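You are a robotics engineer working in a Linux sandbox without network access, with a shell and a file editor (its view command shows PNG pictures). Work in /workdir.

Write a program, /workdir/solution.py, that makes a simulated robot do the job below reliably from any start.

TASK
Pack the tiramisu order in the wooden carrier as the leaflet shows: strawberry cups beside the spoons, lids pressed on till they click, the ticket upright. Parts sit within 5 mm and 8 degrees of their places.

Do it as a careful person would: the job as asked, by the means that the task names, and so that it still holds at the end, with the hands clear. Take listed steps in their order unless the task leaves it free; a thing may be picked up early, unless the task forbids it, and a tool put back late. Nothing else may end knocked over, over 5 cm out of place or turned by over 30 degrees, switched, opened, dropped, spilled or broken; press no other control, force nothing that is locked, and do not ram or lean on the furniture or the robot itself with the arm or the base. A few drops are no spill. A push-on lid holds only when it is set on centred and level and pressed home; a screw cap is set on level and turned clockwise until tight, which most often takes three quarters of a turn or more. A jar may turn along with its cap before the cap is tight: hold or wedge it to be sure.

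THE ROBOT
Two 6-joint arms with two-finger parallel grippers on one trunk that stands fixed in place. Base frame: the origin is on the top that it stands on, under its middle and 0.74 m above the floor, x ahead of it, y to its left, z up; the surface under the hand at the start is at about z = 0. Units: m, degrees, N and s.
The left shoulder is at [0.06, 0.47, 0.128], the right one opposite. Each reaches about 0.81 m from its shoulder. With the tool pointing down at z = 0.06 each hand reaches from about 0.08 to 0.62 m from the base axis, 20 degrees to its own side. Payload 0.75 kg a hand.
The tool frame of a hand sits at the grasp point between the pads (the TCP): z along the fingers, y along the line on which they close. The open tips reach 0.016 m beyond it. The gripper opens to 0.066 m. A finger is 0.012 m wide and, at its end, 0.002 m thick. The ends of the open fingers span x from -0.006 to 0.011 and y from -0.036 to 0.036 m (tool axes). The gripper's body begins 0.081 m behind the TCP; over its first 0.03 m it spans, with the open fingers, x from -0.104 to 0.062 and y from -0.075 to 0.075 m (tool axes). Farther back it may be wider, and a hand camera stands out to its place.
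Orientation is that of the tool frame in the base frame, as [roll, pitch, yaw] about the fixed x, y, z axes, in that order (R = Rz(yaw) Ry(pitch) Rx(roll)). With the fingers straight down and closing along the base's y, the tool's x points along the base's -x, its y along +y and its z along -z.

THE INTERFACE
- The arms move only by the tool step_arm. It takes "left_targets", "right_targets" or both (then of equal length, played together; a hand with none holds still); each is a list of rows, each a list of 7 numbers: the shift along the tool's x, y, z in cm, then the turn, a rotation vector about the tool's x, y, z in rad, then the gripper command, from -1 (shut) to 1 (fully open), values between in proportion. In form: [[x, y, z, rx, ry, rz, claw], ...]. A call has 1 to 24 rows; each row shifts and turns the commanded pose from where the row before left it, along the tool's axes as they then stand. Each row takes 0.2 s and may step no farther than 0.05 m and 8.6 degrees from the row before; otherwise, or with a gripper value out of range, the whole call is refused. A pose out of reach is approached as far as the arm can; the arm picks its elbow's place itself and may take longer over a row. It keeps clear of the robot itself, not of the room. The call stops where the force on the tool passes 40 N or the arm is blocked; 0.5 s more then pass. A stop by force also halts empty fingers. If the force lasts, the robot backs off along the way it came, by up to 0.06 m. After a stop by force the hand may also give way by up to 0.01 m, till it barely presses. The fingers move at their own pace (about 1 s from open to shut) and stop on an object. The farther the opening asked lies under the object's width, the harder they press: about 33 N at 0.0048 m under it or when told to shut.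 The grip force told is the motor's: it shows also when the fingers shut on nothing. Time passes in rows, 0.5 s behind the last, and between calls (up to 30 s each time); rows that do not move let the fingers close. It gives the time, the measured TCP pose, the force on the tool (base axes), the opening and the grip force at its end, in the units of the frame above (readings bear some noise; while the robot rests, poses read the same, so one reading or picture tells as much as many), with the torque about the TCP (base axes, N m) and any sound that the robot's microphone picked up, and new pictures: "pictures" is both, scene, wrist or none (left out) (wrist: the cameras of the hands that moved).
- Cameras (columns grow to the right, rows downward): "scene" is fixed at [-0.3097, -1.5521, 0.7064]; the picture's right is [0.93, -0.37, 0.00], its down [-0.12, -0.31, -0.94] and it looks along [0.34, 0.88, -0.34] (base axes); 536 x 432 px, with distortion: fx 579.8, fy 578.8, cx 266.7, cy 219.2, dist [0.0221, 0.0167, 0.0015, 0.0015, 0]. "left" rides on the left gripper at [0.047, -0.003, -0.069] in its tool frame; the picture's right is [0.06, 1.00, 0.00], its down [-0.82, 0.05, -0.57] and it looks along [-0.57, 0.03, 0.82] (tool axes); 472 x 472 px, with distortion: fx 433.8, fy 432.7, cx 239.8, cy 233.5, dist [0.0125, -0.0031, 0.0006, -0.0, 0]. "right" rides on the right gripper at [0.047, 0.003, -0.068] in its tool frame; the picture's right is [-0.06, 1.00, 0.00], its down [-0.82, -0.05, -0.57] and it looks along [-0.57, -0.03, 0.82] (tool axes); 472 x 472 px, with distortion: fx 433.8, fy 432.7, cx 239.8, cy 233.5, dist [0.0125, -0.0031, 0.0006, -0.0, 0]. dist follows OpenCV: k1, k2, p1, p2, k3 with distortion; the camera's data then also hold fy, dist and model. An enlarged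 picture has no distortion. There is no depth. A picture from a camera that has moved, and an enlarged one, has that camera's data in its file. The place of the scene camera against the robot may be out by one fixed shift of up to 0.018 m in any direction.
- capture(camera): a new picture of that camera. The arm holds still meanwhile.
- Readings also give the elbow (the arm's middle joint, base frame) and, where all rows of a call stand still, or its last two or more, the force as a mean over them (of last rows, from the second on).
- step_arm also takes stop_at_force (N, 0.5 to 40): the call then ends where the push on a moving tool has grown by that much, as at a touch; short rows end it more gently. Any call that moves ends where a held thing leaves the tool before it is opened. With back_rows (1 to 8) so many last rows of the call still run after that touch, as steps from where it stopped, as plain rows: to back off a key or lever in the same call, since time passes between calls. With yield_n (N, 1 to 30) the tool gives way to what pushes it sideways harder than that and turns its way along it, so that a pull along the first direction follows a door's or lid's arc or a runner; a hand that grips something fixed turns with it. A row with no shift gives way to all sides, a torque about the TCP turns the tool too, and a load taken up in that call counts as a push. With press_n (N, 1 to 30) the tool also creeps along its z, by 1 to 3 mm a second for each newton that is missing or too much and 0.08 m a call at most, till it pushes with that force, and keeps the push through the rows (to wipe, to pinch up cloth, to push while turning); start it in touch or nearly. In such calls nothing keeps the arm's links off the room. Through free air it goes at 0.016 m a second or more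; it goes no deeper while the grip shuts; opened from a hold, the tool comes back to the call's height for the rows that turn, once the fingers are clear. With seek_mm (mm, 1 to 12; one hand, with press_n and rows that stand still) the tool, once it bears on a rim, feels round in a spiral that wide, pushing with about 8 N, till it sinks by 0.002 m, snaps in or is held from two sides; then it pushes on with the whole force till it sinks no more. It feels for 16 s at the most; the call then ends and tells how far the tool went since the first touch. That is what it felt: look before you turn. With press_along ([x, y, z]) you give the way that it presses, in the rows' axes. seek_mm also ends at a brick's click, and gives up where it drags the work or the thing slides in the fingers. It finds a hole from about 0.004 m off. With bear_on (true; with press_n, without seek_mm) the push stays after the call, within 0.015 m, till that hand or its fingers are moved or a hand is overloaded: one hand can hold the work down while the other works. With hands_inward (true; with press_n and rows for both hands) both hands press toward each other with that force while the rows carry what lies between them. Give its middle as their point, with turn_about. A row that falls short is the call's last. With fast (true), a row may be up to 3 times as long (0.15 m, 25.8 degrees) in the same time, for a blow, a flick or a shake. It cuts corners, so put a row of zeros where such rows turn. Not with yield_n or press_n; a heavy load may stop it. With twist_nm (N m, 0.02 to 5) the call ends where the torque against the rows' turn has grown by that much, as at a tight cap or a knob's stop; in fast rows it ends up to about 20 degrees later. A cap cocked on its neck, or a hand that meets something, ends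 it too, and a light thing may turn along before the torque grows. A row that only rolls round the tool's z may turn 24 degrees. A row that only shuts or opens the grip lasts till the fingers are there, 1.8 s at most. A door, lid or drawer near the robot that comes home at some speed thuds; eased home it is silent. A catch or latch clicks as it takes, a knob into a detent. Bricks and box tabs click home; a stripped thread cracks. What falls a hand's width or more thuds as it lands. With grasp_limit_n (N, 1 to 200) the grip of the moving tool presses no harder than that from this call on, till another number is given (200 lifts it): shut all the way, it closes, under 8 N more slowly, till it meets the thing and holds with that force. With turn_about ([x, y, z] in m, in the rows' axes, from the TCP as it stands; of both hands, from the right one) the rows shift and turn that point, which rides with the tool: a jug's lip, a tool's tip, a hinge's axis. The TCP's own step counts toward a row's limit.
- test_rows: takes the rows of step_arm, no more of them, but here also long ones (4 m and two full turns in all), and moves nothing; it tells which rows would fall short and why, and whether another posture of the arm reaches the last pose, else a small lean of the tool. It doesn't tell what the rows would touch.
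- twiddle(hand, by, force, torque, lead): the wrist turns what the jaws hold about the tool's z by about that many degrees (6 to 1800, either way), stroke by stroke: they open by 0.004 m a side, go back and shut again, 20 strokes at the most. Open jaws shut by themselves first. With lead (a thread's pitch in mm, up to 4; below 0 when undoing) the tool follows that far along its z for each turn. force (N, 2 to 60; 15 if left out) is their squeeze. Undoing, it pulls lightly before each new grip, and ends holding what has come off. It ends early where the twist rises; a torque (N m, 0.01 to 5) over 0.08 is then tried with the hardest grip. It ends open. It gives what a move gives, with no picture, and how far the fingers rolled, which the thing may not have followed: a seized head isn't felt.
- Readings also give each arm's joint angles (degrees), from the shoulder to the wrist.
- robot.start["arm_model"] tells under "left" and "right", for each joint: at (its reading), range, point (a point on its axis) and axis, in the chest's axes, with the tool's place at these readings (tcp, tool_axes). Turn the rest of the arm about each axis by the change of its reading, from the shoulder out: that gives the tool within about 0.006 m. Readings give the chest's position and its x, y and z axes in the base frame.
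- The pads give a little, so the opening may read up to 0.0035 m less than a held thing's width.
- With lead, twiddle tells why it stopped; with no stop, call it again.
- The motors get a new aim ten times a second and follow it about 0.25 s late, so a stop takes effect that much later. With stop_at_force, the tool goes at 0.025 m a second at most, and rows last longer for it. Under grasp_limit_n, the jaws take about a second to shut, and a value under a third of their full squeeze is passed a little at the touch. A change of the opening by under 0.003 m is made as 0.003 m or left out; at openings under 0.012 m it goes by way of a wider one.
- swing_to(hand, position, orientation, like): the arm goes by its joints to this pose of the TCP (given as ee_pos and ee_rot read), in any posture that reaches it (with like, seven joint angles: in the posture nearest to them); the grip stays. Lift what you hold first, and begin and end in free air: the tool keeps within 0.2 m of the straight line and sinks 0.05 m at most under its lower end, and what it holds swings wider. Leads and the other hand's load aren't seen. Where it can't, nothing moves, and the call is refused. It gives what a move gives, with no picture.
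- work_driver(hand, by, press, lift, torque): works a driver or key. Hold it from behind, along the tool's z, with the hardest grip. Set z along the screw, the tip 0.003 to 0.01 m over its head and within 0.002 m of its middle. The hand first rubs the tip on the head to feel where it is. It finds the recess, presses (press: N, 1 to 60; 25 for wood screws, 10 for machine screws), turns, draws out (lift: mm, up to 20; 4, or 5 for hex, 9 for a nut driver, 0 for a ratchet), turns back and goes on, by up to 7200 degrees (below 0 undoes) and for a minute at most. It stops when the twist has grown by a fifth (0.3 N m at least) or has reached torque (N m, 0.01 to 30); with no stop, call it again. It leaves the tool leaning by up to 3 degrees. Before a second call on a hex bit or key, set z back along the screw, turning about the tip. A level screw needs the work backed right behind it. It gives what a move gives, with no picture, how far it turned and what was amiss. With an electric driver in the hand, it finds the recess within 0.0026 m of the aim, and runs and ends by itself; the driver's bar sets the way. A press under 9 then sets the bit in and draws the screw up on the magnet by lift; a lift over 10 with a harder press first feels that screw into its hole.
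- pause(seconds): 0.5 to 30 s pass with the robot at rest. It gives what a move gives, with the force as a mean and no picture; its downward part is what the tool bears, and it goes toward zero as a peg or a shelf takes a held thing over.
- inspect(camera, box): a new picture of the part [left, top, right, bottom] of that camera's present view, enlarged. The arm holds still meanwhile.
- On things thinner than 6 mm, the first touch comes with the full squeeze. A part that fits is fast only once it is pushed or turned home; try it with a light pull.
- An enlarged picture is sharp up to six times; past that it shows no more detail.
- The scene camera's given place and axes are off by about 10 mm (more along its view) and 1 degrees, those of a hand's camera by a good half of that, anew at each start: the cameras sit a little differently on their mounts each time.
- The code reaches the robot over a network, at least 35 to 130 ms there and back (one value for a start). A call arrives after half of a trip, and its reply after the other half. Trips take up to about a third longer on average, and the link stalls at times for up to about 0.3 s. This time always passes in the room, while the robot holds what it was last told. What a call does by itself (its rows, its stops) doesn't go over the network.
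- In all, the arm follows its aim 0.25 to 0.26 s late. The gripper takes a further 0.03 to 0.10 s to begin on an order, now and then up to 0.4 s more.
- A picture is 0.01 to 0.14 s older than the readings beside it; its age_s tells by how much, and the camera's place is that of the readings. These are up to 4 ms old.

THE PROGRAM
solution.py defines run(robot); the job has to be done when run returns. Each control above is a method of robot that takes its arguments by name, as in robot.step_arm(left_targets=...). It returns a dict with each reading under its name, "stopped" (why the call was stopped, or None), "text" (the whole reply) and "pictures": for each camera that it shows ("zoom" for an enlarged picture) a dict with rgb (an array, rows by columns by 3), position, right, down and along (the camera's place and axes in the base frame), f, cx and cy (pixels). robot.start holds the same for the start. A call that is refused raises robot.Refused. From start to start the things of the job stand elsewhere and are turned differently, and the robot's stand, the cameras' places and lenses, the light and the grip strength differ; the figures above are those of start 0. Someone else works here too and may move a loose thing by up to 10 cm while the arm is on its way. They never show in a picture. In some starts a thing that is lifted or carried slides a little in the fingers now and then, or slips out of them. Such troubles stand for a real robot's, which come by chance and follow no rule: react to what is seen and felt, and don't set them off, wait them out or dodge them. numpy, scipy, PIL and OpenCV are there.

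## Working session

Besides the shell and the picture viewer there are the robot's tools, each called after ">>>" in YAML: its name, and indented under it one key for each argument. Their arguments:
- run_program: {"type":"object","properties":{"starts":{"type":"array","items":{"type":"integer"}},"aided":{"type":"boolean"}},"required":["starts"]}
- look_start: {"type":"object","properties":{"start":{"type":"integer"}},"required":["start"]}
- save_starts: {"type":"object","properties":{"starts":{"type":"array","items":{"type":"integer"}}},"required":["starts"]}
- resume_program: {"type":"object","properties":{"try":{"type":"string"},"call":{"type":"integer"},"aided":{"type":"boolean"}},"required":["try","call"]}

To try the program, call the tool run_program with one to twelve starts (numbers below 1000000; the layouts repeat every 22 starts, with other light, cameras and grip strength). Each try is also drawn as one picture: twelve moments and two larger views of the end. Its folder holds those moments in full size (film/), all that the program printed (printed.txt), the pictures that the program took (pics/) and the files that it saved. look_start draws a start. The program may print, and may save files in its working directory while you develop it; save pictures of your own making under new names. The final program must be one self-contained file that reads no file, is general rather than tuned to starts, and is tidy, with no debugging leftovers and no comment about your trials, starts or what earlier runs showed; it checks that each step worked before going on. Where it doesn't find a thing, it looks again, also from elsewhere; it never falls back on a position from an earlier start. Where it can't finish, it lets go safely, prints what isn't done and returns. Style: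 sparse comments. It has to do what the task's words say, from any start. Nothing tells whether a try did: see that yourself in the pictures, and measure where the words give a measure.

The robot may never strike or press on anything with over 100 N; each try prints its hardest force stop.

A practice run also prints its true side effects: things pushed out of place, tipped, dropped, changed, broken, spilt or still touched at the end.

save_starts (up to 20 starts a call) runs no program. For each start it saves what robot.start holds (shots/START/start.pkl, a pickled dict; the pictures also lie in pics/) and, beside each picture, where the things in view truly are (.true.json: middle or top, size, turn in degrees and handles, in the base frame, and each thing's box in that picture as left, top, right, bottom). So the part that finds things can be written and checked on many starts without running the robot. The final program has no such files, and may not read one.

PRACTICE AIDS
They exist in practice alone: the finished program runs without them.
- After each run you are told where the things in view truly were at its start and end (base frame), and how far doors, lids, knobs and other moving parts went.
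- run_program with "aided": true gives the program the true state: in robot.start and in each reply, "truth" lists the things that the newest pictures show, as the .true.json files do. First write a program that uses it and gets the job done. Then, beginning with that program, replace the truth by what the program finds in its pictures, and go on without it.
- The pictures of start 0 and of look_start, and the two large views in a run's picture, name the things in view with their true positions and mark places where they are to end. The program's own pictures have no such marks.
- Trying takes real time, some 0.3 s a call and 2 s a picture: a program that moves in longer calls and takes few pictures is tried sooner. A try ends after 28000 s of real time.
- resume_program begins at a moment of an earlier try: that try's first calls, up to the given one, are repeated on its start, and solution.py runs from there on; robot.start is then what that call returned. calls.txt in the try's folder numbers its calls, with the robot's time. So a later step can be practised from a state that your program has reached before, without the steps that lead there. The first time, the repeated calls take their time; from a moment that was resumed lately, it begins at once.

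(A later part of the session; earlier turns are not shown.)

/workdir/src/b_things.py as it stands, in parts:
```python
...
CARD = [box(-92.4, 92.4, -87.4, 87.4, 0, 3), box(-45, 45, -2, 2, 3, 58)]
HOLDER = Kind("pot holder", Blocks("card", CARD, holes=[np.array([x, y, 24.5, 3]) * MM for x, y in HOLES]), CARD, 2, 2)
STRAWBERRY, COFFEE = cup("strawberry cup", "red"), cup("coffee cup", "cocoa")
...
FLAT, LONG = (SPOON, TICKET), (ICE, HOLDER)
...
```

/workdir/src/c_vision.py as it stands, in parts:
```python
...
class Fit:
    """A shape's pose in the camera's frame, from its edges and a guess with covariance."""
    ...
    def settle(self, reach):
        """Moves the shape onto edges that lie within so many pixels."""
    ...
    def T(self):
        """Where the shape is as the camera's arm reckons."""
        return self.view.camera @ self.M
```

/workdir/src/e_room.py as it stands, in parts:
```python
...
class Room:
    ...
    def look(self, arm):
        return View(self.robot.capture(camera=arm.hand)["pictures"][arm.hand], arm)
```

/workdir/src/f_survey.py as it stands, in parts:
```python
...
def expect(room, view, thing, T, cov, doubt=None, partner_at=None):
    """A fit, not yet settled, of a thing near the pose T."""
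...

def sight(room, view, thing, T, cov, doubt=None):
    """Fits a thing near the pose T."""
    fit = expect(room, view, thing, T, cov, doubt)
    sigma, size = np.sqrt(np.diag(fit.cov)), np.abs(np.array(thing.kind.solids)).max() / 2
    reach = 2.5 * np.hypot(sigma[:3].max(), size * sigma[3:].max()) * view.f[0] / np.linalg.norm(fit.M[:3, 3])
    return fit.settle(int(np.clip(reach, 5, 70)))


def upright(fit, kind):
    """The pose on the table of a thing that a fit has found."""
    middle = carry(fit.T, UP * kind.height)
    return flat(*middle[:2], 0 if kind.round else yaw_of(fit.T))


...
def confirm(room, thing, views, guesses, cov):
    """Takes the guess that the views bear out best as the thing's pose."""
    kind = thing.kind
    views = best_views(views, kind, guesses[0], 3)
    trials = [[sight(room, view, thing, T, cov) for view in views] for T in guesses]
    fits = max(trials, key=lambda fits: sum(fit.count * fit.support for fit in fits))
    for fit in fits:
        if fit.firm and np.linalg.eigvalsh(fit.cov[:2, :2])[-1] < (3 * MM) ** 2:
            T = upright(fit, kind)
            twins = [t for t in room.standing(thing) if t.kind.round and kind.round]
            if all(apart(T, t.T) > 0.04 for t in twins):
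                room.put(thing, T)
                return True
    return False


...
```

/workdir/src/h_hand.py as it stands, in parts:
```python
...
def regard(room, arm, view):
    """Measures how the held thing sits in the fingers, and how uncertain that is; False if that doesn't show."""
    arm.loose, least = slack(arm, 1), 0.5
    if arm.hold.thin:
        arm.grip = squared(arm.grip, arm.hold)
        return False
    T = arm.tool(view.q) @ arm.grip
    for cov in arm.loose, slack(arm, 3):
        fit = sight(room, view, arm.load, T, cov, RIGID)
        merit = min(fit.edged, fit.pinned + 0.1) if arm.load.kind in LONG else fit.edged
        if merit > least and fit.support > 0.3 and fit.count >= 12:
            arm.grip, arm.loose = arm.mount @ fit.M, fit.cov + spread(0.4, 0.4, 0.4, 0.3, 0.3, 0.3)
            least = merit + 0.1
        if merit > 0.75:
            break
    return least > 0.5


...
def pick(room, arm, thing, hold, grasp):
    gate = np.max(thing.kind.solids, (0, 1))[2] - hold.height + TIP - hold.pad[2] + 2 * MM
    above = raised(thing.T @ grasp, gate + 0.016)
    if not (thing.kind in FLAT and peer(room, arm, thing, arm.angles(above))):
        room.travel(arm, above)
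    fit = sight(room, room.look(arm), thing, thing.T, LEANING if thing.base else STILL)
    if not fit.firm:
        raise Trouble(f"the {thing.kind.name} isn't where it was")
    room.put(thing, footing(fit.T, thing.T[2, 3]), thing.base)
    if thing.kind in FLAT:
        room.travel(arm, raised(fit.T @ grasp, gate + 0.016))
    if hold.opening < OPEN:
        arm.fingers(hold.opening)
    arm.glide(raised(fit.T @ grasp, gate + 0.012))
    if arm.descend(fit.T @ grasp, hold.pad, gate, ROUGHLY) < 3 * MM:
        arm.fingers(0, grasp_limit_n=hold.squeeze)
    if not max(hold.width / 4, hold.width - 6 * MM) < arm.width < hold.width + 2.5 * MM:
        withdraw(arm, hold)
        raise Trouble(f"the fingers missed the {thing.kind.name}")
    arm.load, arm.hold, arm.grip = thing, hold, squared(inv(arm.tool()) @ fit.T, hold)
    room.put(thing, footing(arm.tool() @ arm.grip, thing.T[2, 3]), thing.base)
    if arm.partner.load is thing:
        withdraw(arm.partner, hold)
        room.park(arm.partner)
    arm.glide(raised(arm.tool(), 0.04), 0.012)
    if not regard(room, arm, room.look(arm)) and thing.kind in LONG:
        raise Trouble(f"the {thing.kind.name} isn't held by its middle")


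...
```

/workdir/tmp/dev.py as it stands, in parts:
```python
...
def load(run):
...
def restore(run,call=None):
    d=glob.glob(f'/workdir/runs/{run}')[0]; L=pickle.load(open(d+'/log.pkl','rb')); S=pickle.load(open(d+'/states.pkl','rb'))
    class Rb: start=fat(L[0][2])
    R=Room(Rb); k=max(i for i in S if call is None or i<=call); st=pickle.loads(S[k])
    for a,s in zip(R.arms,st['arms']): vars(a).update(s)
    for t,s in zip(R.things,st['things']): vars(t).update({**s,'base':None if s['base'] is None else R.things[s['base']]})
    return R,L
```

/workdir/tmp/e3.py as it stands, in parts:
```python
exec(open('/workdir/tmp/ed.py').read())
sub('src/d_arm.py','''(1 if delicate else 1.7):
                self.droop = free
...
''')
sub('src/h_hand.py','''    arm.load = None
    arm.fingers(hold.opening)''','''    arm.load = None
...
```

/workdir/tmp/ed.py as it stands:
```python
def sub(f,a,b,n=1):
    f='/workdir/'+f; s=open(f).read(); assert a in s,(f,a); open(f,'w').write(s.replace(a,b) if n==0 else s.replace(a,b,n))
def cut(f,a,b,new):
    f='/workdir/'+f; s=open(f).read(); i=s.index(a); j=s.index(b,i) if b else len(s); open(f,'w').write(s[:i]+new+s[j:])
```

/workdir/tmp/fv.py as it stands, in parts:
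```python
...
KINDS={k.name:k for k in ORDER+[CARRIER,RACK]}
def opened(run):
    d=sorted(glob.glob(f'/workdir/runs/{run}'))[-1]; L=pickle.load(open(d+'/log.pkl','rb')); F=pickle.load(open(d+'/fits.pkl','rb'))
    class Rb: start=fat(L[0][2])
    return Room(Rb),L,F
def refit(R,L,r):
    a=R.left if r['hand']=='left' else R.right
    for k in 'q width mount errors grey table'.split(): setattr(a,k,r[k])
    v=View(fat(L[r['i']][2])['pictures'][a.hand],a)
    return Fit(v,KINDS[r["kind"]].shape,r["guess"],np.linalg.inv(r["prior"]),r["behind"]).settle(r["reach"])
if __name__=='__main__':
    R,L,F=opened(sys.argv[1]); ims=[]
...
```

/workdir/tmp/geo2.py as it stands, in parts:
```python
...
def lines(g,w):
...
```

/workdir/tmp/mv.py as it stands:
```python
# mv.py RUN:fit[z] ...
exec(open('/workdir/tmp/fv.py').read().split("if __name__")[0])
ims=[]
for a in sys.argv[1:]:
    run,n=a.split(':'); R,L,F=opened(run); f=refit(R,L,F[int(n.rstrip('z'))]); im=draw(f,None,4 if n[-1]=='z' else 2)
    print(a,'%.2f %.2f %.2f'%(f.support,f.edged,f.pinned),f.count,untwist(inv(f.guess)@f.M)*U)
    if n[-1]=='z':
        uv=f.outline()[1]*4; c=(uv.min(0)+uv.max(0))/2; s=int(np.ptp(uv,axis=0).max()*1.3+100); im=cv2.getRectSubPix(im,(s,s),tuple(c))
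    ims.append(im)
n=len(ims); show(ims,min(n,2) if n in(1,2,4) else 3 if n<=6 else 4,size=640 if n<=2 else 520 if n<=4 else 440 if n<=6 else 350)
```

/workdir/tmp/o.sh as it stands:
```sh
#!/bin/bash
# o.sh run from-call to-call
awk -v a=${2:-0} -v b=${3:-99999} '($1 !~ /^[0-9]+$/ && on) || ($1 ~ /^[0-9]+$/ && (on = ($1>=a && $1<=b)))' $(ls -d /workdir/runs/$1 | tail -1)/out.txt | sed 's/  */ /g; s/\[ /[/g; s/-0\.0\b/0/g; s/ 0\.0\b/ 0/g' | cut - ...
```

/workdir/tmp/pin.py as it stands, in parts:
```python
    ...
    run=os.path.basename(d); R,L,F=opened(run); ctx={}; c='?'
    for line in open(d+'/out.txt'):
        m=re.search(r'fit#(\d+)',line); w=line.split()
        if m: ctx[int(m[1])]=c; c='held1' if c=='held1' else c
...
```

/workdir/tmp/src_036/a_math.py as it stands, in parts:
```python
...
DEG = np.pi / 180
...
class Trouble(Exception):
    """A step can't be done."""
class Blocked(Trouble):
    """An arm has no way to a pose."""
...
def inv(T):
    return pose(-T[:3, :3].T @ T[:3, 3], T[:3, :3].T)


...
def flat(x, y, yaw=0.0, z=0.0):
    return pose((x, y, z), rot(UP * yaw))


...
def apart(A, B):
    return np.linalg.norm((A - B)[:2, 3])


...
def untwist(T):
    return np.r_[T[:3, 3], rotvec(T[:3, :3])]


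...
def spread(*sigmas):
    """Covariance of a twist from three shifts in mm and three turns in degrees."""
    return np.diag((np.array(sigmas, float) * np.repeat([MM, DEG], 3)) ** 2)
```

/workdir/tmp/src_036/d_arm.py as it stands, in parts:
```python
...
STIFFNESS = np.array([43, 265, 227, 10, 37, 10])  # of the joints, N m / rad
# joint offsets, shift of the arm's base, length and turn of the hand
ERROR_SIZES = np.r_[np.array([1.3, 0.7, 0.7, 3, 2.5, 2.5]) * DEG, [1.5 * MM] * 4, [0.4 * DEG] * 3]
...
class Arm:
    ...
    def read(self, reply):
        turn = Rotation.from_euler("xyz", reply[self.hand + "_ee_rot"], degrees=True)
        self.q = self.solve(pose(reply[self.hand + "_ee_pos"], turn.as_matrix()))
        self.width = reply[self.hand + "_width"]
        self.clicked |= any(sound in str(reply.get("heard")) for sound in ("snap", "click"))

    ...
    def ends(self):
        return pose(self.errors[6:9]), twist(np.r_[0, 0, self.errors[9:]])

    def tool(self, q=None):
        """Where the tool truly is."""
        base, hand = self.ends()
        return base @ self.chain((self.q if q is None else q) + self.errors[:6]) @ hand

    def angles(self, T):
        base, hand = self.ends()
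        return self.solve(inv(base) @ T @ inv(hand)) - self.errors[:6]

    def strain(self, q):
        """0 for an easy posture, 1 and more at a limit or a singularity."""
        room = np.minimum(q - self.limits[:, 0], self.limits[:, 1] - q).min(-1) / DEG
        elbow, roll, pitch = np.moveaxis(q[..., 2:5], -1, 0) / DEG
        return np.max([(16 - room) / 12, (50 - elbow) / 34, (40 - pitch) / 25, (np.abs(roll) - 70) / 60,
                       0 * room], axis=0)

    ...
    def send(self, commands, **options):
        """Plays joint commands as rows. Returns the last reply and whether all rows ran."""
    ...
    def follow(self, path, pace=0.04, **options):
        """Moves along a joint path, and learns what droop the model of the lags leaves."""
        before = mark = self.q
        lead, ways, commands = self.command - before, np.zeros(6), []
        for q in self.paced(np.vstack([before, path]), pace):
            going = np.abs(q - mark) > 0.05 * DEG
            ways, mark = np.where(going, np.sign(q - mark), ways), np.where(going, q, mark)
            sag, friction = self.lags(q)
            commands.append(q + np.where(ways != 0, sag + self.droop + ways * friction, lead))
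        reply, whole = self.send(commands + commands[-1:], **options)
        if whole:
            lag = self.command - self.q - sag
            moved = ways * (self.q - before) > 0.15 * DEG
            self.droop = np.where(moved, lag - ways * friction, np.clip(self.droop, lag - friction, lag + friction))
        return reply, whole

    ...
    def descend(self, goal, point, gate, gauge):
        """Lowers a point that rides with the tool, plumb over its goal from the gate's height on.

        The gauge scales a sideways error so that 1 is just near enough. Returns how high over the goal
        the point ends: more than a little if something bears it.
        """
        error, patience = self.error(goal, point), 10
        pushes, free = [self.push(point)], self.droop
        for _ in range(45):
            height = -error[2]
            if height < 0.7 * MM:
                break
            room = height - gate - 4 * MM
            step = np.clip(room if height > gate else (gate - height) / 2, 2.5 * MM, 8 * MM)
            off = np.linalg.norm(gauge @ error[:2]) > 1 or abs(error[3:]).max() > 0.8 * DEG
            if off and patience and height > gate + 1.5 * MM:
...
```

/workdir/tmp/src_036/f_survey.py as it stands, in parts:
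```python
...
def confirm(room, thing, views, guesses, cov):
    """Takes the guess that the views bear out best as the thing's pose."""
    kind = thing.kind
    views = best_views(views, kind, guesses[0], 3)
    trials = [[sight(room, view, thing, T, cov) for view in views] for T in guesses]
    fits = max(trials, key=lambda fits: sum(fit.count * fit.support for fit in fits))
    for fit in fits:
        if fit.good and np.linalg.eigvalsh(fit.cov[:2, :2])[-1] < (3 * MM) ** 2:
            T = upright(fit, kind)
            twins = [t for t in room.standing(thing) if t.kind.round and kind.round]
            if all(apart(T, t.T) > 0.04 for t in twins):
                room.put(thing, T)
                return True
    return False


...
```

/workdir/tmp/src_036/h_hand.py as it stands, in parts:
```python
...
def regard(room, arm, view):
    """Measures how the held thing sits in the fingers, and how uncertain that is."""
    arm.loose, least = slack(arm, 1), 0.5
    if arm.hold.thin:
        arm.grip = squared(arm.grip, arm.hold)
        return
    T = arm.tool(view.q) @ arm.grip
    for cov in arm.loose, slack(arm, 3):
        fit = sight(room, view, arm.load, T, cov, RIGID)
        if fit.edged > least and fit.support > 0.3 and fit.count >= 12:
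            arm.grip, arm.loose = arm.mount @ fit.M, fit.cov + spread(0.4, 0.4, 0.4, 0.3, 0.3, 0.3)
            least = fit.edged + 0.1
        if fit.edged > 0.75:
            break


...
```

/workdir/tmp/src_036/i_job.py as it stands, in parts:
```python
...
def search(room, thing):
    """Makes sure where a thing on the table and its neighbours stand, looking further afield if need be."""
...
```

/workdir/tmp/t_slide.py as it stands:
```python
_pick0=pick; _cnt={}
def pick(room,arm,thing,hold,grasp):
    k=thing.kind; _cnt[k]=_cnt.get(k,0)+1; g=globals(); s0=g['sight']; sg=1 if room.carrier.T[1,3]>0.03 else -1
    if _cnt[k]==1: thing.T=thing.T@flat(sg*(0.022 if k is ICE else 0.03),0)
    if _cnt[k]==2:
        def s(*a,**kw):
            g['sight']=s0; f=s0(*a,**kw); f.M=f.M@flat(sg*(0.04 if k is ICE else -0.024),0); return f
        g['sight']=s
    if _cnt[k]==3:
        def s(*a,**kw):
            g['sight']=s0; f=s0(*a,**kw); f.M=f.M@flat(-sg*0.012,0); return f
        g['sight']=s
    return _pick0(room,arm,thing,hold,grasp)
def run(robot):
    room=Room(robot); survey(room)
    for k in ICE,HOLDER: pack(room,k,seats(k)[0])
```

```bash
cd /workdir && W=220 bash tmp/o.sh 038_start86 45 300 | grep -v "BAD 0.[0-2]" | head -110
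```

```text
 48 97 carrier [0.2 0] -92.50892708601756 []
 48 97 pack ice pack 
 48 97 search ice pack
 50 106 fit#222 l ice pa OK 1.00/1.00 96 [0.2 0 -1.8 0 0.1 0] tru [-5.1 3.0 -1.8] y180 t0
 50 106 search -> True
 50 106 pick left ice pack tilt 0 w36
 52 108 fit#223 l ice pa OK 0.88/0.88 58 [0.6 0.2 -1.1 0 0 -0.1] tru [-23.9 -7.2 -1.1] y180 t0
 52 108 pick TROUBLE the ice pack isn't where it was
 52 108 recover 
 52 108 search carrier
 55 115 fit#224 r carrie OK 0.96/0.96 328 [-0.1 -0.2 0.3 0 -0.1 0] tru [-5.8 2.6 0.4] y1 t0
 55 115 search -> True
 55 115 search ice pack
 58 121 fit#225 l ice pa OK 0.80/0.80 65 [0.9 -0.2 -1.1 -0.1 0 0.1] tru [-23.5 -7.4 -1.1] y180 t0
 58 121 fit#226 l ice pa OK 0.98/0.98 94 [-2.5 1.6 -1.7 0 0.2 0.9] tru [-5.2 2.6 -1.7] y180 t0
 58 121 search -> True
 58 121 pick left ice pack tilt 0 w36
 61 129 fit#227 l ice pa OK 0.94/0.94 64 [-0.5 0.4 -0.8 0 0 0] tru [-5.9 2.7 -0.8] y180 t0
 71 140 descend gate 14: 22.8/1.1!-5 19.4/0.6 16.9/1.0 14.4/1.9 11.7/0.2 9.1/1.3 7.1/1.9 4.3/0.6 -0.2/0.1 [0 0.2 0.1]
 72 141 shut 35.6 F 19.1
 74 143 fit#228 l ice pa OK 0.69/0.71 24 [0.1 0.1 -0.5 0 -0.3 0.2] tru [-41.0 -16.9 -0.7] y-180 t1
 74 143 fit#229 l ice pa BAD 0.56/0.56 19 [1.3 0.4 -2.8 0 -5.6 -0.5] tru [-41.1 -16.6 -3.1] y180 t1
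 78 155 fit#230 r carrie OK 0.96/0.96 172 [0.3 0.4 0 0.1 -0.1 0] tru [-5.5 2.3 0] y0 t0
 81 156 fit#231 r carrie OK 0.96/0.96 149 [0.2 0.3 -0.1 0.1 -0.1 0] tru [-5.4 2.2 0] y1 t0
 81 156 fit#232 l ice pa BAD 0.52/0.54 28 [0.1 0 -0.1 0 -0.3 0.1] tru [-7.8 -37.3 0] y-180 t0
 81 156 fit#233 l ice pa OK 0.57/0.71 29 [7.7 0 -0.2 0 -0.9 0.2] tru [-7.4 -29.8 -0.1] y-179 t0
 81 156 fit#234 l carrie OK 1.00/1.00 29 [0.1 -0.2 0.1 0 0 0] tru [-5.8 2.3 0.1] y0 t0
 81 156 fit#235 r ice pa BAD 0.49/0.50 39 [1.0 0.1 0.2 0 0.6 -0.1] tru [-7.1 -28.7 0] y-179 t0
 93 169 descend gate 8: 50.8/8.0 42.4/2.1 36.0/0.9 30.3/1.4 21.3/1.6 16.4/1.4 11.1/1.0 11.2/0.7 10.1/1.1 8.1/0.7 8.0/0.5 7.7/1.6!3 7.5/2.0!5 [0.6 0.2 -0.2]
 94 171 lower -> False
 96 171 fit#236 r carrie OK 0.90/0.90 154 [0.4 -0.1 0.1 0.1 -0.1 0.1] tru [-5.7 2.0 0.2] y1 t0
 96 171 fit#239 l carrie OK 1.00/1.00 71 [0.1 -0.3 0.7 0.1 -0.1 -0.1] tru [-6.0 2.2 0.7] y0 t0
 96 171 fit#241 r ice pa BAD 0.55/0.57 38 [6.0 -0.1 4.3 -0.1 -15.1 0] tru [-6.5 -26.9 -7.3] y-179 t16
 99 175 fit#242 r carrie OK 0.96/0.96 224 [0 0.4 0 0.1 -0.1 0] tru [-5.3 2.3 0.1] y0 t0
 102 177 fit#243 r carrie OK 0.93/0.94 223 [0.0 0 0 0 -0.1 0] tru [-5.5 2.3 0] y1 t0
 102 177 fit#245 l ice pa OK 0.58/0.69 26 [12.1 -0.2 5.4 -0.2 -15.4 -0.2] tru [-7.3 -20.4 -5.4] y-180 t15
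 102 177 fit#246 l carrie OK 1.00/1.00 69 [0.2 -0.3 0.3 0 -0.1 -0.1] tru [-5.8 2.1 0.3] y0 t0
 102 177 fit#247 r ice pa BAD 0.59/0.59 36 [0.6 0.1 0.2 0.1 0.2 -0.1] tru [-7.1 -19.6 -5.3] y-180 t15
 114 191 descend gate 8: 53.8/13.4!-7 51.2/4.3!-4 42.6/1.1!-4 35.7/2.5!-4 33.7/1.8 26.8/1.0 19.1/1.5 16.0/1.1 11.7/0.8 11.4/0.6 8.9/1.0 7.6/0.3 7.6/0.3 [0.1 -0.1 0.1]
 115 193 lower -> False
 117 193 fit#248 r carrie OK 0.91/0.94 214 [-0.2 0.1 0 0.1 -0.1 0] tru [-5.4 2.5 0] y0 t0
 117 193 fit#251 l carrie OK 1.00/1.00 66 [0.1 -0.4 0.6 0.1 -0.1 -0.1] tru [-5.9 2.2 0.6] y0 t0
 120 198 fit#254 r carrie OK 0.91/0.91 147 [0.3 0.1 0.4 0.1 -0.1 -0.1] tru [-5.4 2.1 0.4] y0 t0
 123 199 fit#255 r carrie OK 0.88/0.88 145 [0.3 0.1 0.3 0.1 -0.1 0] tru [-5.4 1.9 0.4] y0 t0
 123 199 fit#257 l ice pa BAD 0.33/0.44 12 [7.9 0 4.0 -0.1 -18.0 -0.1] tru [-6.1 -16.4 -5.9] y180 t13
 123 199 fit#258 l carrie BAD 1.00/1.00 10 [-0.2 -0.4 0.2 0 0 0] tru [-5.8 2.3 0.2] y0 t0
 123 199 fit#259 r ice pa BAD 0.30/0.34 23 [-0.2 -0.1 2.5 0.2 3.3 0] tru [-5.8 -20.4 -6.7] y180 t13
 123 199 fit#260 r ice pa OK 0.63/0.74 44 [24.0 -0.2 7.4 0.2 -10.3 0.2] tru [-5.0 1.1 -2.2] y-180 t13
 135 212 descend gate 8: 58.5/2.3 51.1/0.6 42.7/0.9 35.3/1.1 26.8/0.7 18.0/0.7 13.7/0.8 11.3/0.3 8.6/0.7 7.8/1.1 7.6/2.0 7.6/2.0!4 7.6/2.0!6 [0.5 0.1 -0.2]
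 136 214 lower -> False
 138 214 fit#261 r carrie OK 0.87/0.87 138 [0.1 -0.1 0.6 0.1 -0.1 0] tru [-4.6 2.0 0.6] y0 t0
 138 214 fit#264 l carrie OK 1.00/1.00 67 [-0.1 -0.6 0.4 0 -0.1 -0.1] tru [-5.2 2.2 0.4] y0 t0
 148 224 descend gate 8: 20.8/0.7!-5 21.1/1.7 19.7/2.1 15.9/1.3 13.6/0.7 11.7/0.2 7.9/0.2 7.5/1.1 7.4/2.1 7.2/2.4!4 [0.7 0.2 0]
 149 226 lower -> False
 151 226 fit#267 r carrie OK 0.85/0.85 132 [0.0 -0.2 0.1 0.1 -0.1 0] tru [-4.8 2.1 0.1] y0 t0
 151 226 fit#270 l carrie OK 1.00/1.00 66 [-0.1 -0.5 0.5 0.1 -0.1 -0.1] tru [-5.1 2.2 0.5] y0 t0
 160 236 descend gate 8: 20.1/0.7!-5 19.2/2.6 14.6/0.6 12.9/0.5 9.4/0.8 7.7/0.6 7.1/1.5 7.1/1.6!3 7.0/1.7!4 [0.4 0.1 0.2]
 161 238 lower -> False
 164 241 fit#273 r carrie OK 0.86/0.86 127 [0.1 -0.2 0.3 0 -0.1 0] tru [-5.8 2.0 0.3] y0 t0
 167 243 fit#274 r carrie OK 0.85/0.85 127 [0.1 0 0.4 0 -0.1 0] tru [-5.8 2.0 0.4] y0 t0
 167 243 fit#275 r carrie OK 0.85/0.85 127 [0.1 0 0.4 0 -0.1 0] tru [-5.8 2.0 0.4] y0 t0
 167 243 fit#276 r carrie OK 0.85/0.85 127 [0.1 0 0.4 0 -0.1 0] tru [-5.8 2.0 0.4] y0 t0
 167 243 fit#278 l ice pa BAD 0.32/0.45 12 [8.8 -0.1 4.6 0 -17.9 -0.1] tru [-6.6 -16.3 -6.1] y180 t13
 167 243 fit#279 l carrie BAD 1.00/1.00 9 [-0.2 -0.5 0.2 0 0 -0.1] tru [-6.2 2.3 0.2] y0 t0
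 167 243 fit#280 r ice pa BAD 0.40/0.44 31 [0.2 0.1 3.3 0 2.6 -0.4] tru [-7.0 -20.5 -6.3] y179 t13
 167 243 fit#281 r ice pa OK 0.58/0.63 41 [19.6 0.4 9.2 0 -10.1 -0.4] tru [-6.6 -3.8 -0.8] y179 t13
 179 256 descend gate 8: 58.0/1.8 49.9/1.0 42.3/1.4 32.2/1.4 25.7/0.2 18.5/0.8 15.9/0.7 11.9/0.2 8.8/0.7 7.8/1.0 7.8/2.1 7.8/2.1!4 7.7/2.1!5 [0.4 0.1 -0.1]
 180 258 lower -> False
 182 258 fit#282 r carrie OK 0.85/0.89 122 [0.6 0.9 0.1 0.1 -0.1 0] tru [-4.9 1.5 0.2] y0 t0
 182 258 fit#284 l ice pa BAD 0.35/0.46 13 [7.8 0 4.1 -0.1 -17.8 0] tru [-6.5 -16.6 -7.2] y-180 t15
 182 258 fit#285 l carrie OK 1.00/1.00 66 [-0.1 0 0.4 0.1 -0.1 0] tru [-5.4 1.9 0.4] y0 t0
 182 258 fit#287 r ice pa OK 0.67/0.73 40 [23.5 0.1 12.1 0 -13.3 -0.3] tru [-5.1 -0.6 0.9] y180 t15
 190 266 descend gate 8: 20.7/1.3!-5 20.0/2.2!-3 17.4/0.8 14.4/0.7 12.1/0.7 9.8/0.6 7.7/0.8 7.1/1.0!3 [0.3 0 -0.1]
 191 268 lower -> False
 193 268 fit#288 r carrie OK 0.84/0.84 125 [0.1 0 0.2 0 -0.1 0] tru [-5.4 1.8 0.2] y0 t0
 193 268 fit#289 r carrie OK 0.84/0.84 125 [0.1 0 0.2 0 -0.1 0] tru [-5.4 1.8 0.2] y0 t0
 193 268 fit#290 r carrie OK 0.84/0.84 125 [0.1 0 0.2 0 -0.1 0] tru [-5.4 1.8 0.2] y0 t0
 193 268 fit#292 l ice pa BAD 0.30/0.43 11 [7.4 0 3.9 -0.1 -17.8 0] tru [-7.3 -16.5 -6.5] y-180 t15
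 193 268 fit#293 l carrie OK 1.00/1.00 66 [0 -0.5 0.4 0.1 -0.1 -0.1] tru [-5.9 1.9 0.4] y0 t0
 193 268 fit#295 r ice pa BAD 0.52/0.52 32 [23.3 0.2 16.4 0.1 -9.2 -0.2] tru [-6.2 0.9 6.5] y-180 t15
 202 278 descend gate 8: 22.0/1.2!-4 17.2/0.7!-4 15.9/0.8 15.3/1.9 13.6/1.0 12.3/0.5 9.4/0.9 8.0/0.7 7.2/2.1 [0.2 0.2 -0.1]
 203 279 lower -> False
 206 284 fit#296 r carrie OK 0.85/0.85 139 [0 0.1 0.5 -0.1 0.1 -0.2] tru [-5.2 1.8 0.5] y0 t0
 206 284 fit#297 r carrie OK 0.85/0.85 137 [0.0 0.1 0.5 -0.1 0 -0.2] tru [-5.3 1.8 0.5] y0 t0
 206 284 fit#298 r carrie OK 0.85/0.85 137 [0 0.1 0.5 0 0 -0.2] tru [-5.3 1.8 0.5] y0 t0
 209 285 fit#299 r carrie OK 0.90/0.90 123 [-0.2 -0.2 0.4 -0.1 0.1 0] tru [-5.5 2.0 0.4] y0 t0
 209 285 fit#301 l ice pa BAD 0.35/0.49 13 [8.9 0 4.8 0 -17.9 -0.1] tru [-6.3 -16.3 -5.8] y-180 t14
 209 285 fit#302 l carrie BAD 1.00/1.00 10 [0.2 -0.3 0.4 0 -0.1 0] tru [-5.7 1.7 0.4] y0 t0
 209 285 fit#304 r ice pa BAD 0.49/0.56 36 [7.1 -0.1 6.6 0 -14.4 0] tru [-6.0 -17.2 -3.7] y-180 t14
 222 299 descend gate 8: 57.7/1.1 49.0/0.1 40.2/0.9 34.5/0.3 26.7/0.6 16.4/1.1 12.3/0.8 12.1/0.3 10.4/0.4 8.2/0.3 7.2/1.3 7.0/1.9 7.1/2.2!4 7.1/2.2!5 [0.7 0.1 0.2]
 223 301 lower -> False
 223 301 place TROUBLE the ice pack won't go in
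 223 301 recover 
 223 301 put_back left
 223 301 put_back TROUBLE the ice pack can't be brought to its place
 223 301 recover TROUBLE the ice pack can't be brought to its place
 223 301 pack TROUBLE the ice pack can't be brought to its place
Traceback (most recent call last):
 File "solution.py", line 1902, in pack
 return bring(room, thing, seat)
 File "solution.py", line 1830, in bring
 place(room, arm, seat)
 ~~~~~^^^^^^^^^^^^^^^^^
 File "solution.py", line 2017, in g
 try: r=f(*a,**k)
 ~^^^^^^^^
 File "solution.py", line 1713, in place
 raise Trouble(f"the {thing.kind.name} won't go in")
<run_path>.Trouble: the ice pack won't go in
```

```bash
cd /workdir && OMP_NUM_THREADS=1 python3 tmp/mv.py 038_start83:206 038_start83:212 038_start83:215 038_start86:225 038_start86:228 038_start86:233; W=250 bash tmp/o.sh 038_start83 156 200 | head -30; cat > tmp/q2.py <<'E'
exec(open('/workdir/tmp/dev.py').read())
R,L=restore('038_start83',60); a=R.left
for i in range(147,len(L)):
    n,k,r=L[i]
    if 'left_targets' in k:
        a.read(r); T=a.tool(); rows=np.array(k['left_targets']); print(i,len(rows),'sum',rows[:,:3].sum(0)*10,rows[:,3:6].sum(0)/DEG,'|',T[:3,3]*1e3,T[:3,2],a.q/DEG,r['left_wrist_force'],r['left_width'],(r.get('stopped') or '')[:60])
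E
OMP_NUM_THREADS=1 python3 tmp/q2.py
```

```text
038_start83:206 0.69 0.73 0.29 38 [ 1.52  1.09  1.42  0.01 -0.1  -0.02]
038_start83:212 0.67 0.67 0.04 64 [-0.11 -0.96  1.31 -0.06  0.07 -0.9 ]
038_start83:215 0.53 0.53 0.54 24 [-0.18 -0.01 -0.37 -0.    0.58 -0.18]
038_start86:225 0.80 0.80 0.09 65 [ 0.9  -0.19 -1.05 -0.1  -0.03  0.08]
038_start86:228 0.69 0.71 0.66 24 [ 0.07  0.07 -0.47  0.   -0.28  0.16]
038_start86:233 0.57 0.71 0.68 29 [ 7.74  0.01 -0.24  0.01 -0.87  0.22]
 156 229 lower -> False
 158 229 fit#258 r carrie BAD 0.28/0.28 40 [0.9 -1.1 -1.1 -0.1 -0.2 0.1] tru [6.6 0.8 -1.1] y-2 t0
 158 229 fit#259 r carrie OK 0.84/0.84 92 [8.2 -5.2 0.2 0 0 1.7] tru [2.3 -6.0 0.2] y-1 t0
 158 229 fit#260 r carrie OK 0.83/0.83 91 [8.3 -5.2 0.2 0 0 1.7] tru [2.2 -6.1 0.2] y-1 t0
 158 229 fit#261 l ice pa BAD 0.42/0.45 16 [-0.3 -0.1 2.5 0 1.2 -0.1] tru [4.4 31.6 0.3] y180 t1
 158 229 fit#262 l ice pa BAD 0.54/0.54 20 [-0.1 0 2.8 0 0.4 0.2] tru [4.5 31.6 0.7] y180 t1
 158 229 fit#263 l carrie BAD 1.00/1.00 16 [-0.7 -0.1 0.9 0.1 0 0.1] tru [2.1 -5.3 0.9] y-1 t0
 158 229 fit#264 r ice pa BAD 0.56/0.56 43 [1.7 0 2.5 0 0 0.4] tru [4.6 29.2 -0.2] y-180 t1
 158 229 fit#265 r ice pa BAD 0.56/0.58 44 [2.7 0.2 3.0 0 -0.2 0.3] tru [4.6 28.2 0.2] y180 t1
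 160 233 !! step_arm stopped in row 6 (left hand): the force on the tool passed its limit at 54 N (the readings are from after the stop); the commanded pose is now the measured one {}
 160 233 descend gate 8: 4.0/150.3!5 -7.5/205.8!-5 [7.5 1.6 -4.4]
 162 233 fit#266 r carrie BAD 0.18/0.24 23 [0.6 0.6 -0.4 0.1 -0.1 0] tru [90.8 -130.6 -0.4] y-6 t0
 162 233 fit#267 r carrie BAD 0.19/0.26 24 [1.2 1.0 -0.4 0 -0.1 0.3] tru [91.3 -131.2 -0.4] y-5 t0
 162 233 fit#268 r carrie BAD 0.07/0.10 22 [-52.5 4.1 1.7 0 0.2 1.4] tru [97.0 -77.7 1.7] y-4 t0
 162 233 track TROUBLE the carrier isn't where it was
 162 233 lower TROUBLE the carrier isn't where it was
 162 233 place TROUBLE the carrier isn't where it was
 162 233 recover 
 162 233 put_back left
 162 233 put_back TROUBLE a move of the left arm was refused
 162 233 recover TROUBLE a move of the left arm was refused
 162 233 pack TROUBLE a move of the left arm was refused
Traceback (most recent call last):
 File "solution.py", line 1902, in pack
 return bring(room, thing, seat)
 File "solution.py", line 1830, in bring
 place(room, arm, seat)
 ~~~~~^^^^^^^^^^^^^^^^^
 File "solution.py", line 2017, in g
 try: r=f(*a,**k)
148 5 sum [14.7  -6.82 43.89] [-0.9  -0.96 -0.93] | [399.71  -6.32  69.11] [-0.01 -0.   -1.  ] [ -55.48  -14.48    2.61    4.06  104.37 -141.8 ] [-0.6, 1.5, 2.0] 0.0357 
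151 5 sum [ 3.26 -0.25  7.59] [ 6.72 -4.53 -0.16] | [399.45  -7.35  49.3 ] [ 0.09  0.09 -0.99] [ -58.21  -15.      7.82   12.02  100.57 -143.69] [5.7, -8.0, 0.1] 0.0357 
152 3 sum [-5.47  4.81  6.2 ] [ 0.57 -0.85  1.21] | [394.7   -0.79  49.49] [ 0.1   0.09 -0.99] [ -58.52  -21.12   19.92   12.72   94.76 -144.3 ] [-6.1, 9.1, 1.0] 0.0357 
153 3 sum [-25.6   25.49  14.76] [-2.11 -1.34  0.74] | [375.85  25.19  38.31] [ 0.08  0.11 -0.99] [ -58.54  -31.1    41.18   12.28   84.77 -145.89] [10.6, -15.1, 4.8] 0.0357 
156 8 sum [-4.9  -3.95 -2.2 ] [-4.17  1.58  0.13] | [374.13  28.96  36.67] [-0.   0.1 -1. ] [ -56.86  -30.07   39.38    7.79   87.51 -143.28] [-5.4, 5.1, -2.0] 0.0357 
159 8 sum [-68.76  69.36   8.11] [-0.61  3.15 -3.7 ] | [312.48 103.37  35.31] [-0.01  0.05 -1.  ] [ -57.18  -51.47   78.17    5.96   68.39 -149.  ] [12.0, -15.8, -0.7] 0.0357 
160 9 sum [-103.03   84.99   83.46] [-1.92  0.23  1.37] | [276.79 148.84  23.03] [ 0.03 -0.03 -1.  ] [ -57.46  -62.33   98.74    5.3    53.67 -150.03] [-6.8, 10.1, -1.1] 0.0357 stopped in row 6 (left hand): the force on the tool passed i
```

View /workdir/tmp/m.png

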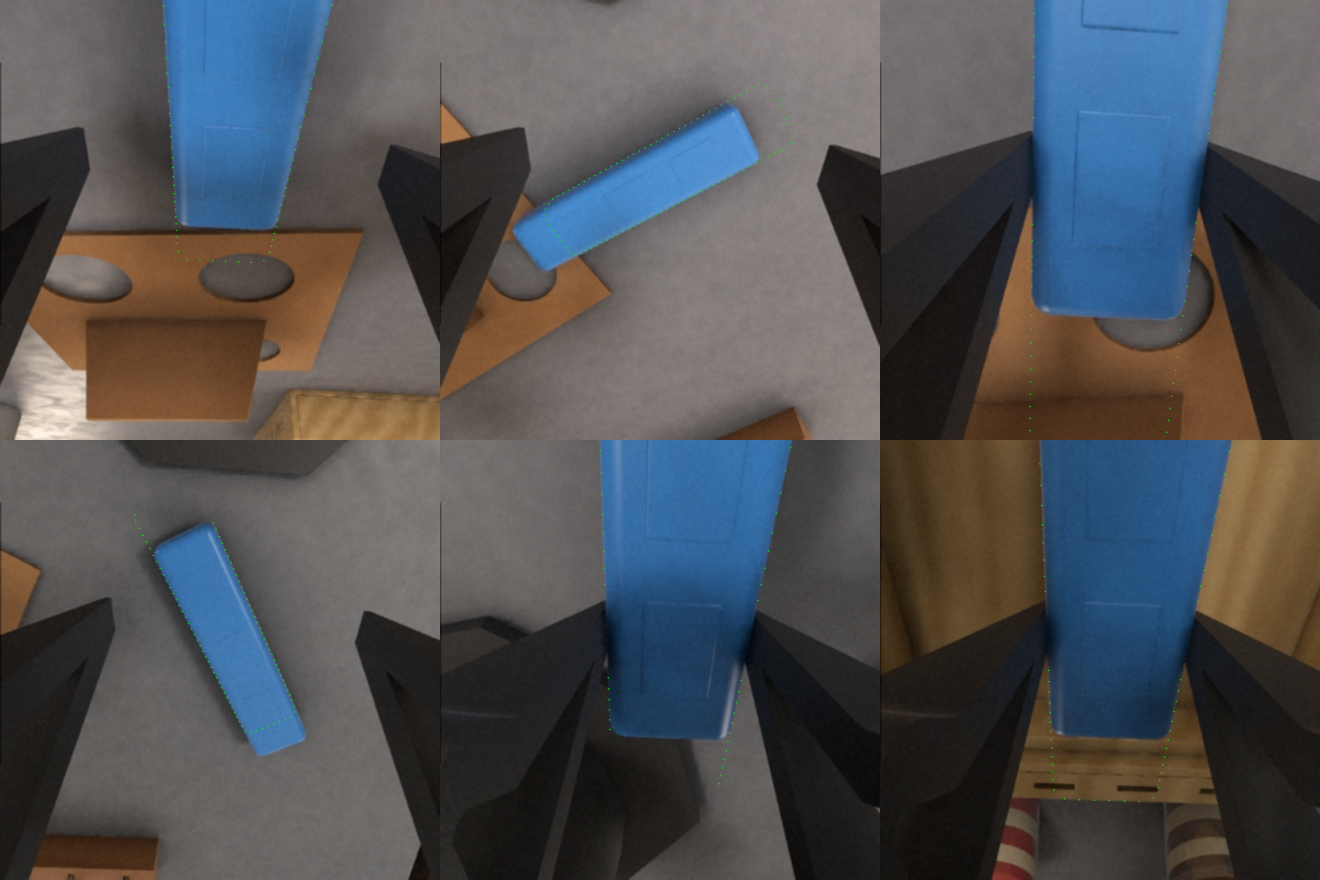

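```bash
cd /workdir && cp tmp/src_036/c_vision.py src/ && python3 - <<'E'
import sys; sys.path.insert(0,'tmp')
from ed import *
sub('src/f_survey.py',"if fit.firm and np.linalg.eigvalsh","if fit.good and np.linalg.eigvalsh")
cut('src/f_survey.py',"def sight(","def upright(",'''def settled(fit, kind):
    sigma, size = np.sqrt(np.diag(fit.cov)), np.abs(np.array(kind.solids)).max() / 2
    reach = 2.5 * np.hypot(sigma[:3].max(), size * sigma[3:].max()) * fit.view.f[0] / np.linalg.norm(fit.M[:3, 3])
    return fit.settle(int(np.clip(reach, 5, 70)))


def sight(room, view, thing, T, cov, doubt=None):
    """Fits a thing near the pose T, and a long part also further along itself, where its sides match as well."""
    fit = settled(expect(room, view, thing, T, cov, doubt), thing.kind)
    if thing.kind in LONG and 0.25 < fit.support < 0.93:
        others = [settled(expect(room, view, thing, T @ flat(x, 0), cov + spread(5, 0, 0, 0, 0, 0), doubt), thing.kind)
                  for x in np.linspace(-0.065, 0.065, 10)]
        other = max(others, key=lambda other: other.count * other.support ** 2)
        if other.good and other.count > fit.count and other.support > fit.support + 0.07:
            other.guess = fit.guess
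            return other
    return fit


''')
sub('src/h_hand.py',"""    if not fit.firm:
""","""    if not fit.good or apart(fit.T, thing.T) > 0.02:
""")
sub('src/h_hand.py',"""        merit = min(fit.edged, fit.pinned + 0.1) if arm.load.kind in LONG else fit.edged
        if merit > least""","""        if fit.edged > least""")
sub('src/h_hand.py',"least = merit + 0.1","least = fit.edged + 0.1")
sub('src/h_hand.py',"if merit > 0.75:","if fit.edged > 0.75:")
sub('src/h_hand.py',"""    if not regard(room, arm, room.look(arm)) and thing.kind in LONG:
        raise Trouble(f"the {thing.kind.name} isn't held by its middle")
""","""    known = regard(room, arm, room.look(arm))
    if thing.kind in LONG and not (known and apart(inv(arm.grip), grasp) < 0.015):
        raise Trouble(f"the {thing.kind.name} isn't held by its middle")
""")
sub('src/d_arm.py',"""        reply, whole = self.send(commands + commands[-1:], **options)
        if whole:
            lag = self.command - self.q - sag
""","""        reply, whole = self.send(np.maximum(commands + commands[-1:], LEAST_BEND), **options)
        if whole:
            lag = np.clip(self.command - self.q - sag, -6 * DEG, 6 * DEG)
""")
sub('src/d_arm.py',"""# joint offsets, shift""","""LEAST_BEND = np.array([-np.inf, -np.inf, 2, -np.inf, 2, -np.inf]) * DEG  # beyond straight a joint would fold back
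# joint offsets, shift""")
sub('src/d_arm.py',"""        error, patience = self.error(goal, point), 10
""","""        if self.strain(self.angles(goal)) > 1.2:
            raise Blocked(f"the {self.hand} arm doesn't reach that far")
        error, patience = self.error(goal, point), 10
""")
E
cat > tmp/t_sl2.py <<'E'
# re-run logged LONG fits with the slide hypotheses; report where another one wins
exec(open('/workdir/tmp/fv.py').read().split("if __name__")[0])
import re
n=0
for d in sorted(glob.glob('/workdir/runs/'+sys.argv[1])):
    run=os.path.basename(d); R,L,F=opened(run); lines={int(m[1]):l for l in open(d+'/out.txt') for m in [re.search(r'fit#(\d+)',l)] if m}
    for i,r in enumerate(F):
        if r['kind'] not in('ice pack','pot holder') or not 0.25<r['support']<0.93: continue
        f=refit(R,L,r); k=KINDS[r['kind']]; cov=np.linalg.inv(r['prior']); t0=time.time()
        o=[settled(Fit(f.view,k.shape,r['guess']@flat(x,0),cov+spread(5,0,0,0,0,0),r['behind']),k) for x in np.linspace(-.065,.065,10)]
        o=max(o,key=lambda o:o.count*o.support**2); n+=1
        win=o.good and o.count>f.count and o.support>f.support+.07
        if win or len(sys.argv)>2: print(run,i,r['kind'][:3],'WIN' if win else '-','%.2f/%d -> %.2f/%d'%(f.support,f.count,o.support,o.count),(untwist(inv(f.M)@o.M)*U).round(1),'%.2fs'%(time.time()-t0),re.sub(' +',' ',lines.get(i,'survey').split('tru')[-1].strip())[-32:])
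print(n)
E
export OMP_NUM_THREADS=1; (python3 tmp/t_sl2.py '035_*' > tmp/a.txt & python3 tmp/t_sl2.py '036_start[78][90-7]' > tmp/b.txt; wait); cat tmp/a.txt tmp/b.txt | cut -c1-170; python3 tmp/t_sl2.py '038_start8[16]' all | cut -c1-170 | head -40
```

```text
035_start67 154 ice WIN 0.89/85 -> 0.98/94 [ 5.1  1.9 -1.2  0.   0.1  0.1] 0.12s survey
035_start76 57 ice WIN 0.91/87 -> 0.99/95 [-0.3  0.  -0.1  0.1 -1.1  0.1] 0.25s survey
035_start76 223 ice WIN 0.91/87 -> 0.99/95 [-1.   0.1  1.  -0.  -0.3  0. ] 0.19s survey
157
036_start79 228 pot WIN 0.71/20 -> 0.81/22 [-0.1 -0.   0.3  0.  -0.2  0.1] 0.30s 1 20 [ 0.1 0.2 0.2 0.2 -0.1 0.1]
036_start79 229 pot WIN 0.71/20 -> 0.85/22 [-0.1  0.   0.6  0.1 -0.5  0.2] 0.31s 1 20 [ 0.1 0.2 0.2 0.2 -0.1 0.1]
036_start80 228 pot WIN 0.77/194 -> 0.85/214 [-0.6 -0.2 -0.3 -0.1  0.   0.2] 0.27s 4 [ 0.2 0.4 -0.5 -0.1 -0.3 -0.3]
036_start81 224 ice WIN 0.82/79 -> 0.92/88 [ 0.  0. -0.  0. -0. -0.] 0.23s  79 [ 0.0 -0.2 0.1 0.0 -0.1 0.2]
036_start83 217 ice WIN 0.69/33 -> 0.86/38 [ 9. -0.  0. -0.  0. -0.] 0.17s 5 33 [ 0.0 0.2 0.1 0.3 0.0 -0.0]
124
038_start81 49 pot - 0.46/90 -> 0.47/91 [-0.4  0.1 -0.7  0.2 -0.4 -0.1] 0.39s survey
038_start81 50 pot - 0.49/71 -> 0.51/73 [ 0.  -0.   0.1 -0.  -0.2 -0. ] 0.34s survey
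038_start81 51 pot - 0.58/79 -> 0.58/79 [-0.1  0.  -0.2  0.2 -0.1 -0. ] 0.34s survey
038_start81 177 pot - 0.83/158 -> 0.83/158 [-1.7 -0.5  0.4 -0.  -0.   0. ] 0.16s survey
038_start81 202 ice WIN 0.86/50 -> 1.00/68 [-22.   -0.   -0.1  -0.   -0.3   0. ] 0.25s [-8.1 15.0 1.2] y-1 t0
038_start81 206 ice WIN 0.66/63 -> 1.00/96 [-21.9   0.    0.1  -0.   -0.3   0.1] 0.24s [-7.8 16.0 0.2] y-1 t0
038_start81 209 ice WIN 0.43/21 -> 1.00/35 [-39.3   0.    0.1  -0.    0.1  -0. ] 0.26s [-16.4 32.9 -0.4] y0 t0
038_start81 210 ice WIN 0.43/21 -> 1.00/35 [-39.4  -0.    0.   -0.    0.    0. ] 0.28s [-16.5 33.0 -0.4] y0 t0
038_start81 211 ice WIN 0.43/21 -> 1.00/35 [-39.3  -0.   -0.   -0.   -0.    0. ] 0.25s [ 20.3 -38.8 0.4] y-0 t1
038_start81 212 ice WIN 0.43/21 -> 1.00/35 [-40.7  -0.   -0.1  -0.   -0.1   0. ] 0.25s [ 20.9 -40.1 0.4] y-0 t1
038_start81 216 ice WIN 0.56/54 -> 1.00/90 [39.7 -0.  -0.2  0.  -0.4  0.1] 0.22s [ 21.7 -38.3 0.1] y179 t0
038_start81 219 ice WIN 0.37/16 -> 0.93/37 [ 9.3  0.   0.6  0.   3.2 -0.2] 0.24s [ 7.4 -13.2 -0.9] y179 t1
038_start81 220 ice WIN 0.82/33 -> 0.93/37 [ 1.5  0.   0.1  0.1  0.6 -0.2] 0.26s [ 3.6 -5.7 0.2] y179 t1
038_start81 223 ice - 0.79/31 -> 0.69/27 [ 4.6  0.  -0.   0.   0.2 -0. ] 0.25s [-1.2 -5.4 1.6] y180 t1
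038_start81 225 ice - 0.84/51 -> 0.90/55 [ 0.4 -0.1 -0.3 -0.  -0.2  0. ] 0.18s [-1.3 -5.1 1.2] y180 t1
038_start81 227 ice - 0.72/29 -> 0.72/29 [ 0.2  0.   0.   0.   0.1 -0. ] 0.24s [-1.3 -4.8 0.9] y180 t0
038_start81 229 ice WIN 0.74/25 -> 0.87/26 [-21.6   0.    0.    0.   -0.    0. ] 0.16s [-1.2 -4.8 0.3] y180 t0
038_start81 231 ice - 0.89/85 -> 0.89/85 [ 0.  0.  0. -0. -0. -0.] 0.21s [-0.7 -4.6 0.5] y180 t0
038_start81 237 pot WIN 0.32/78 -> 1.00/237 [-28.6   0.   -0.   -0.   -0.1  -0. ] 0.30s [ 5.6 25.2 -0.2] y180 t0
038_start81 239 pot - 0.48/97 -> 0.48/98 [ 0.  0.  0.  0.  0. -0.] 0.48s [-2.5 2.5 -0.1] y-90 t0
038_start81 241 pot WIN 0.35/9 -> 0.92/33 [16.   0.1 -3.  -0.1  7.4  0.4] 0.25s [ -1.9 -23.1 0.9] y179 t1
038_start81 242 pot - 0.92/33 -> 0.92/33 [0. 0. 0. 0. 0. 0.] 0.27s [ 0.5 -3.2 0.3] y180 t1
038_start81 245 pot - 0.92/33 -> 0.92/33 [-0. -0. -0. -0. -0. -0.] 0.26s [-1.2 -5.0 2.0] y179 t0
038_start81 247 pot - 0.90/203 -> 0.90/203 [-0.2  0.  -0.1  0.   0.   0. ] 0.25s [-0.9 -5.8 0.1] y179 t0
038_start81 249 pot - 0.86/31 -> 0.86/31 [-0. -0. -0. -0. -0. -0.] 0.26s [-1.8 -4.6 0.4] y180 t0
038_start81 251 pot - 0.80/188 -> 0.80/188 [ 0.  0.  0.  0. -0. -0.] 0.24s [-1.6 -5.3 0.4] y180 t0
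038_start81 253 pot - 0.86/188 -> 0.87/188 [ 0.   0.  -0.1 -0.  -0.   0. ] 0.23s [-1.3 -4.9 0.0] y180 t0
038_start86 52 pot - 0.49/115 -> 0.49/116 [ 0.  -0.   0.2  0.  -0.1 -0. ] 0.33s survey
038_start86 53 pot - 0.51/132 -> 0.51/132 [ 0.   0.  -0.2 -0.   0.1  0. ] 0.33s survey
038_start86 54 pot - 0.51/91 -> 0.51/91 [ 0.1  0.  -0.1  0.   0.5  0.1] 0.29s survey
038_start86 193 ice - 0.88/70 -> 0.86/69 [ 1.5  2.5 -0.5 -0.   0.   0.3] 0.11s survey
038_start86 194 ice - 0.86/68 -> 0.87/69 [ 1.3  2.1 -0.4 -0.   0.  -0. ] 0.11s survey
038_start86 223 ice WIN 0.88/58 -> 1.00/76 [21.3  0.  -0.1 -0.   0.1  0. ] 0.23s [-23.9 -7.2 -1.1] y180 t0
038_start86 225 ice WIN 0.80/65 -> 0.98/94 [20.7 -0.1 -0.8  0.1 -0.  -0. ] 0.21s [-23.5 -7.4 -1.1] y180 t0
038_start86 228 ice WIN 0.69/24 -> 0.89/33 [39.5  0.  -0.   0.1  0.2 -0. ] 0.23s [-41.0 -16.9 -0.7] y-180 t1
038_start86 229 ice WIN 0.56/19 -> 0.92/34 [38.2  0.2 -1.2  0.1  5.4  0.7] 0.24s [-41.1 -16.6 -3.1] y180 t1
038_start86 232 ice WIN 0.52/28 -> 1.00/39 [38.9 -0.   0.1 -0.1 -0.3  0.1] 0.24s [ -7.8 -37.3 0.0] y-180 t0
038_start86 233 ice WIN 0.57/29 -> 1.00/39 [31.2 -0.1 -0.1 -0.1  0.2 -0.1] 0.27s [ -7.4 -29.8 -0.1] y-179 t0
038_start86 235 ice WIN 0.49/39 -> 0.99/79 [30.9 -0.3  0.  -0.1  0.1 -0.1] 0.20s [ -7.1 -28.7 0.0] y-179 t0
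038_start86 238 ice WIN 0.28/13 -> 0.77/27 [24.7  0.1 -0.   0.   8.9 -0.1] 0.27s [ -6.5 -22.7 -10.0] y-180 t16
```

```bash
cd /workdir && python3 - <<'E'
import sys; sys.path.insert(0,'tmp')
from ed import *
sub('src/f_survey.py',"""    if thing.kind in LONG and 0.25 < fit.support < 0.93:
""","""    shaded = thing.kind not in LONG or np.linalg.norm((T - room.carrier.T)[:3, 3]) < 0.035
    if not shaded and fit.support < 0.93:
""")
cut('src/f_survey.py',"def sight(","def upright(",'''def sight(room, view, thing, T, cov, doubt=None):
    """Fits a thing near the pose T.

    A long part's sides match anywhere along it, so it is tried further on too, unless the carrier shades its ends.
    """
    fit = settled(expect(room, view, thing, T, cov, doubt), thing.kind)
    if thing.kind in LONG and fit.support < 0.93 and np.linalg.norm((T - room.carrier.T)[:3, 3]) > 0.035:
        others = [settled(expect(room, view, thing, T @ flat(x, 0), cov + spread(5, 0, 0, 0, 0, 0), doubt), thing.kind)
                  for x in np.linspace(-0.065, 0.065, 10)]
        other = max(others, key=lambda other: other.count * other.support ** 2)
        if other.good and other.count > fit.count and other.support > fit.support + 0.07:
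            other.guess = fit.guess
            return other
    return fit


''')
sub('src/h_hand.py',"""    known = regard(room, arm, room.look(arm))
    if thing.kind in LONG and not (known and apart(inv(arm.grip), grasp) < 0.015):
""","""    regard(room, arm, room.look(arm))
    if thing.kind in LONG and apart(inv(arm.grip), grasp) > 0.015:
""")
E
python3 build.py tmp/t_slide.py tmp/logger.py; python3 tmp/undef.py
```

```text
undefined set()
used once ['__getattr__']
long [1976, 1980, 1994, 1998, 1999, 2001, 2010, 2020, 2025, 2029]
```

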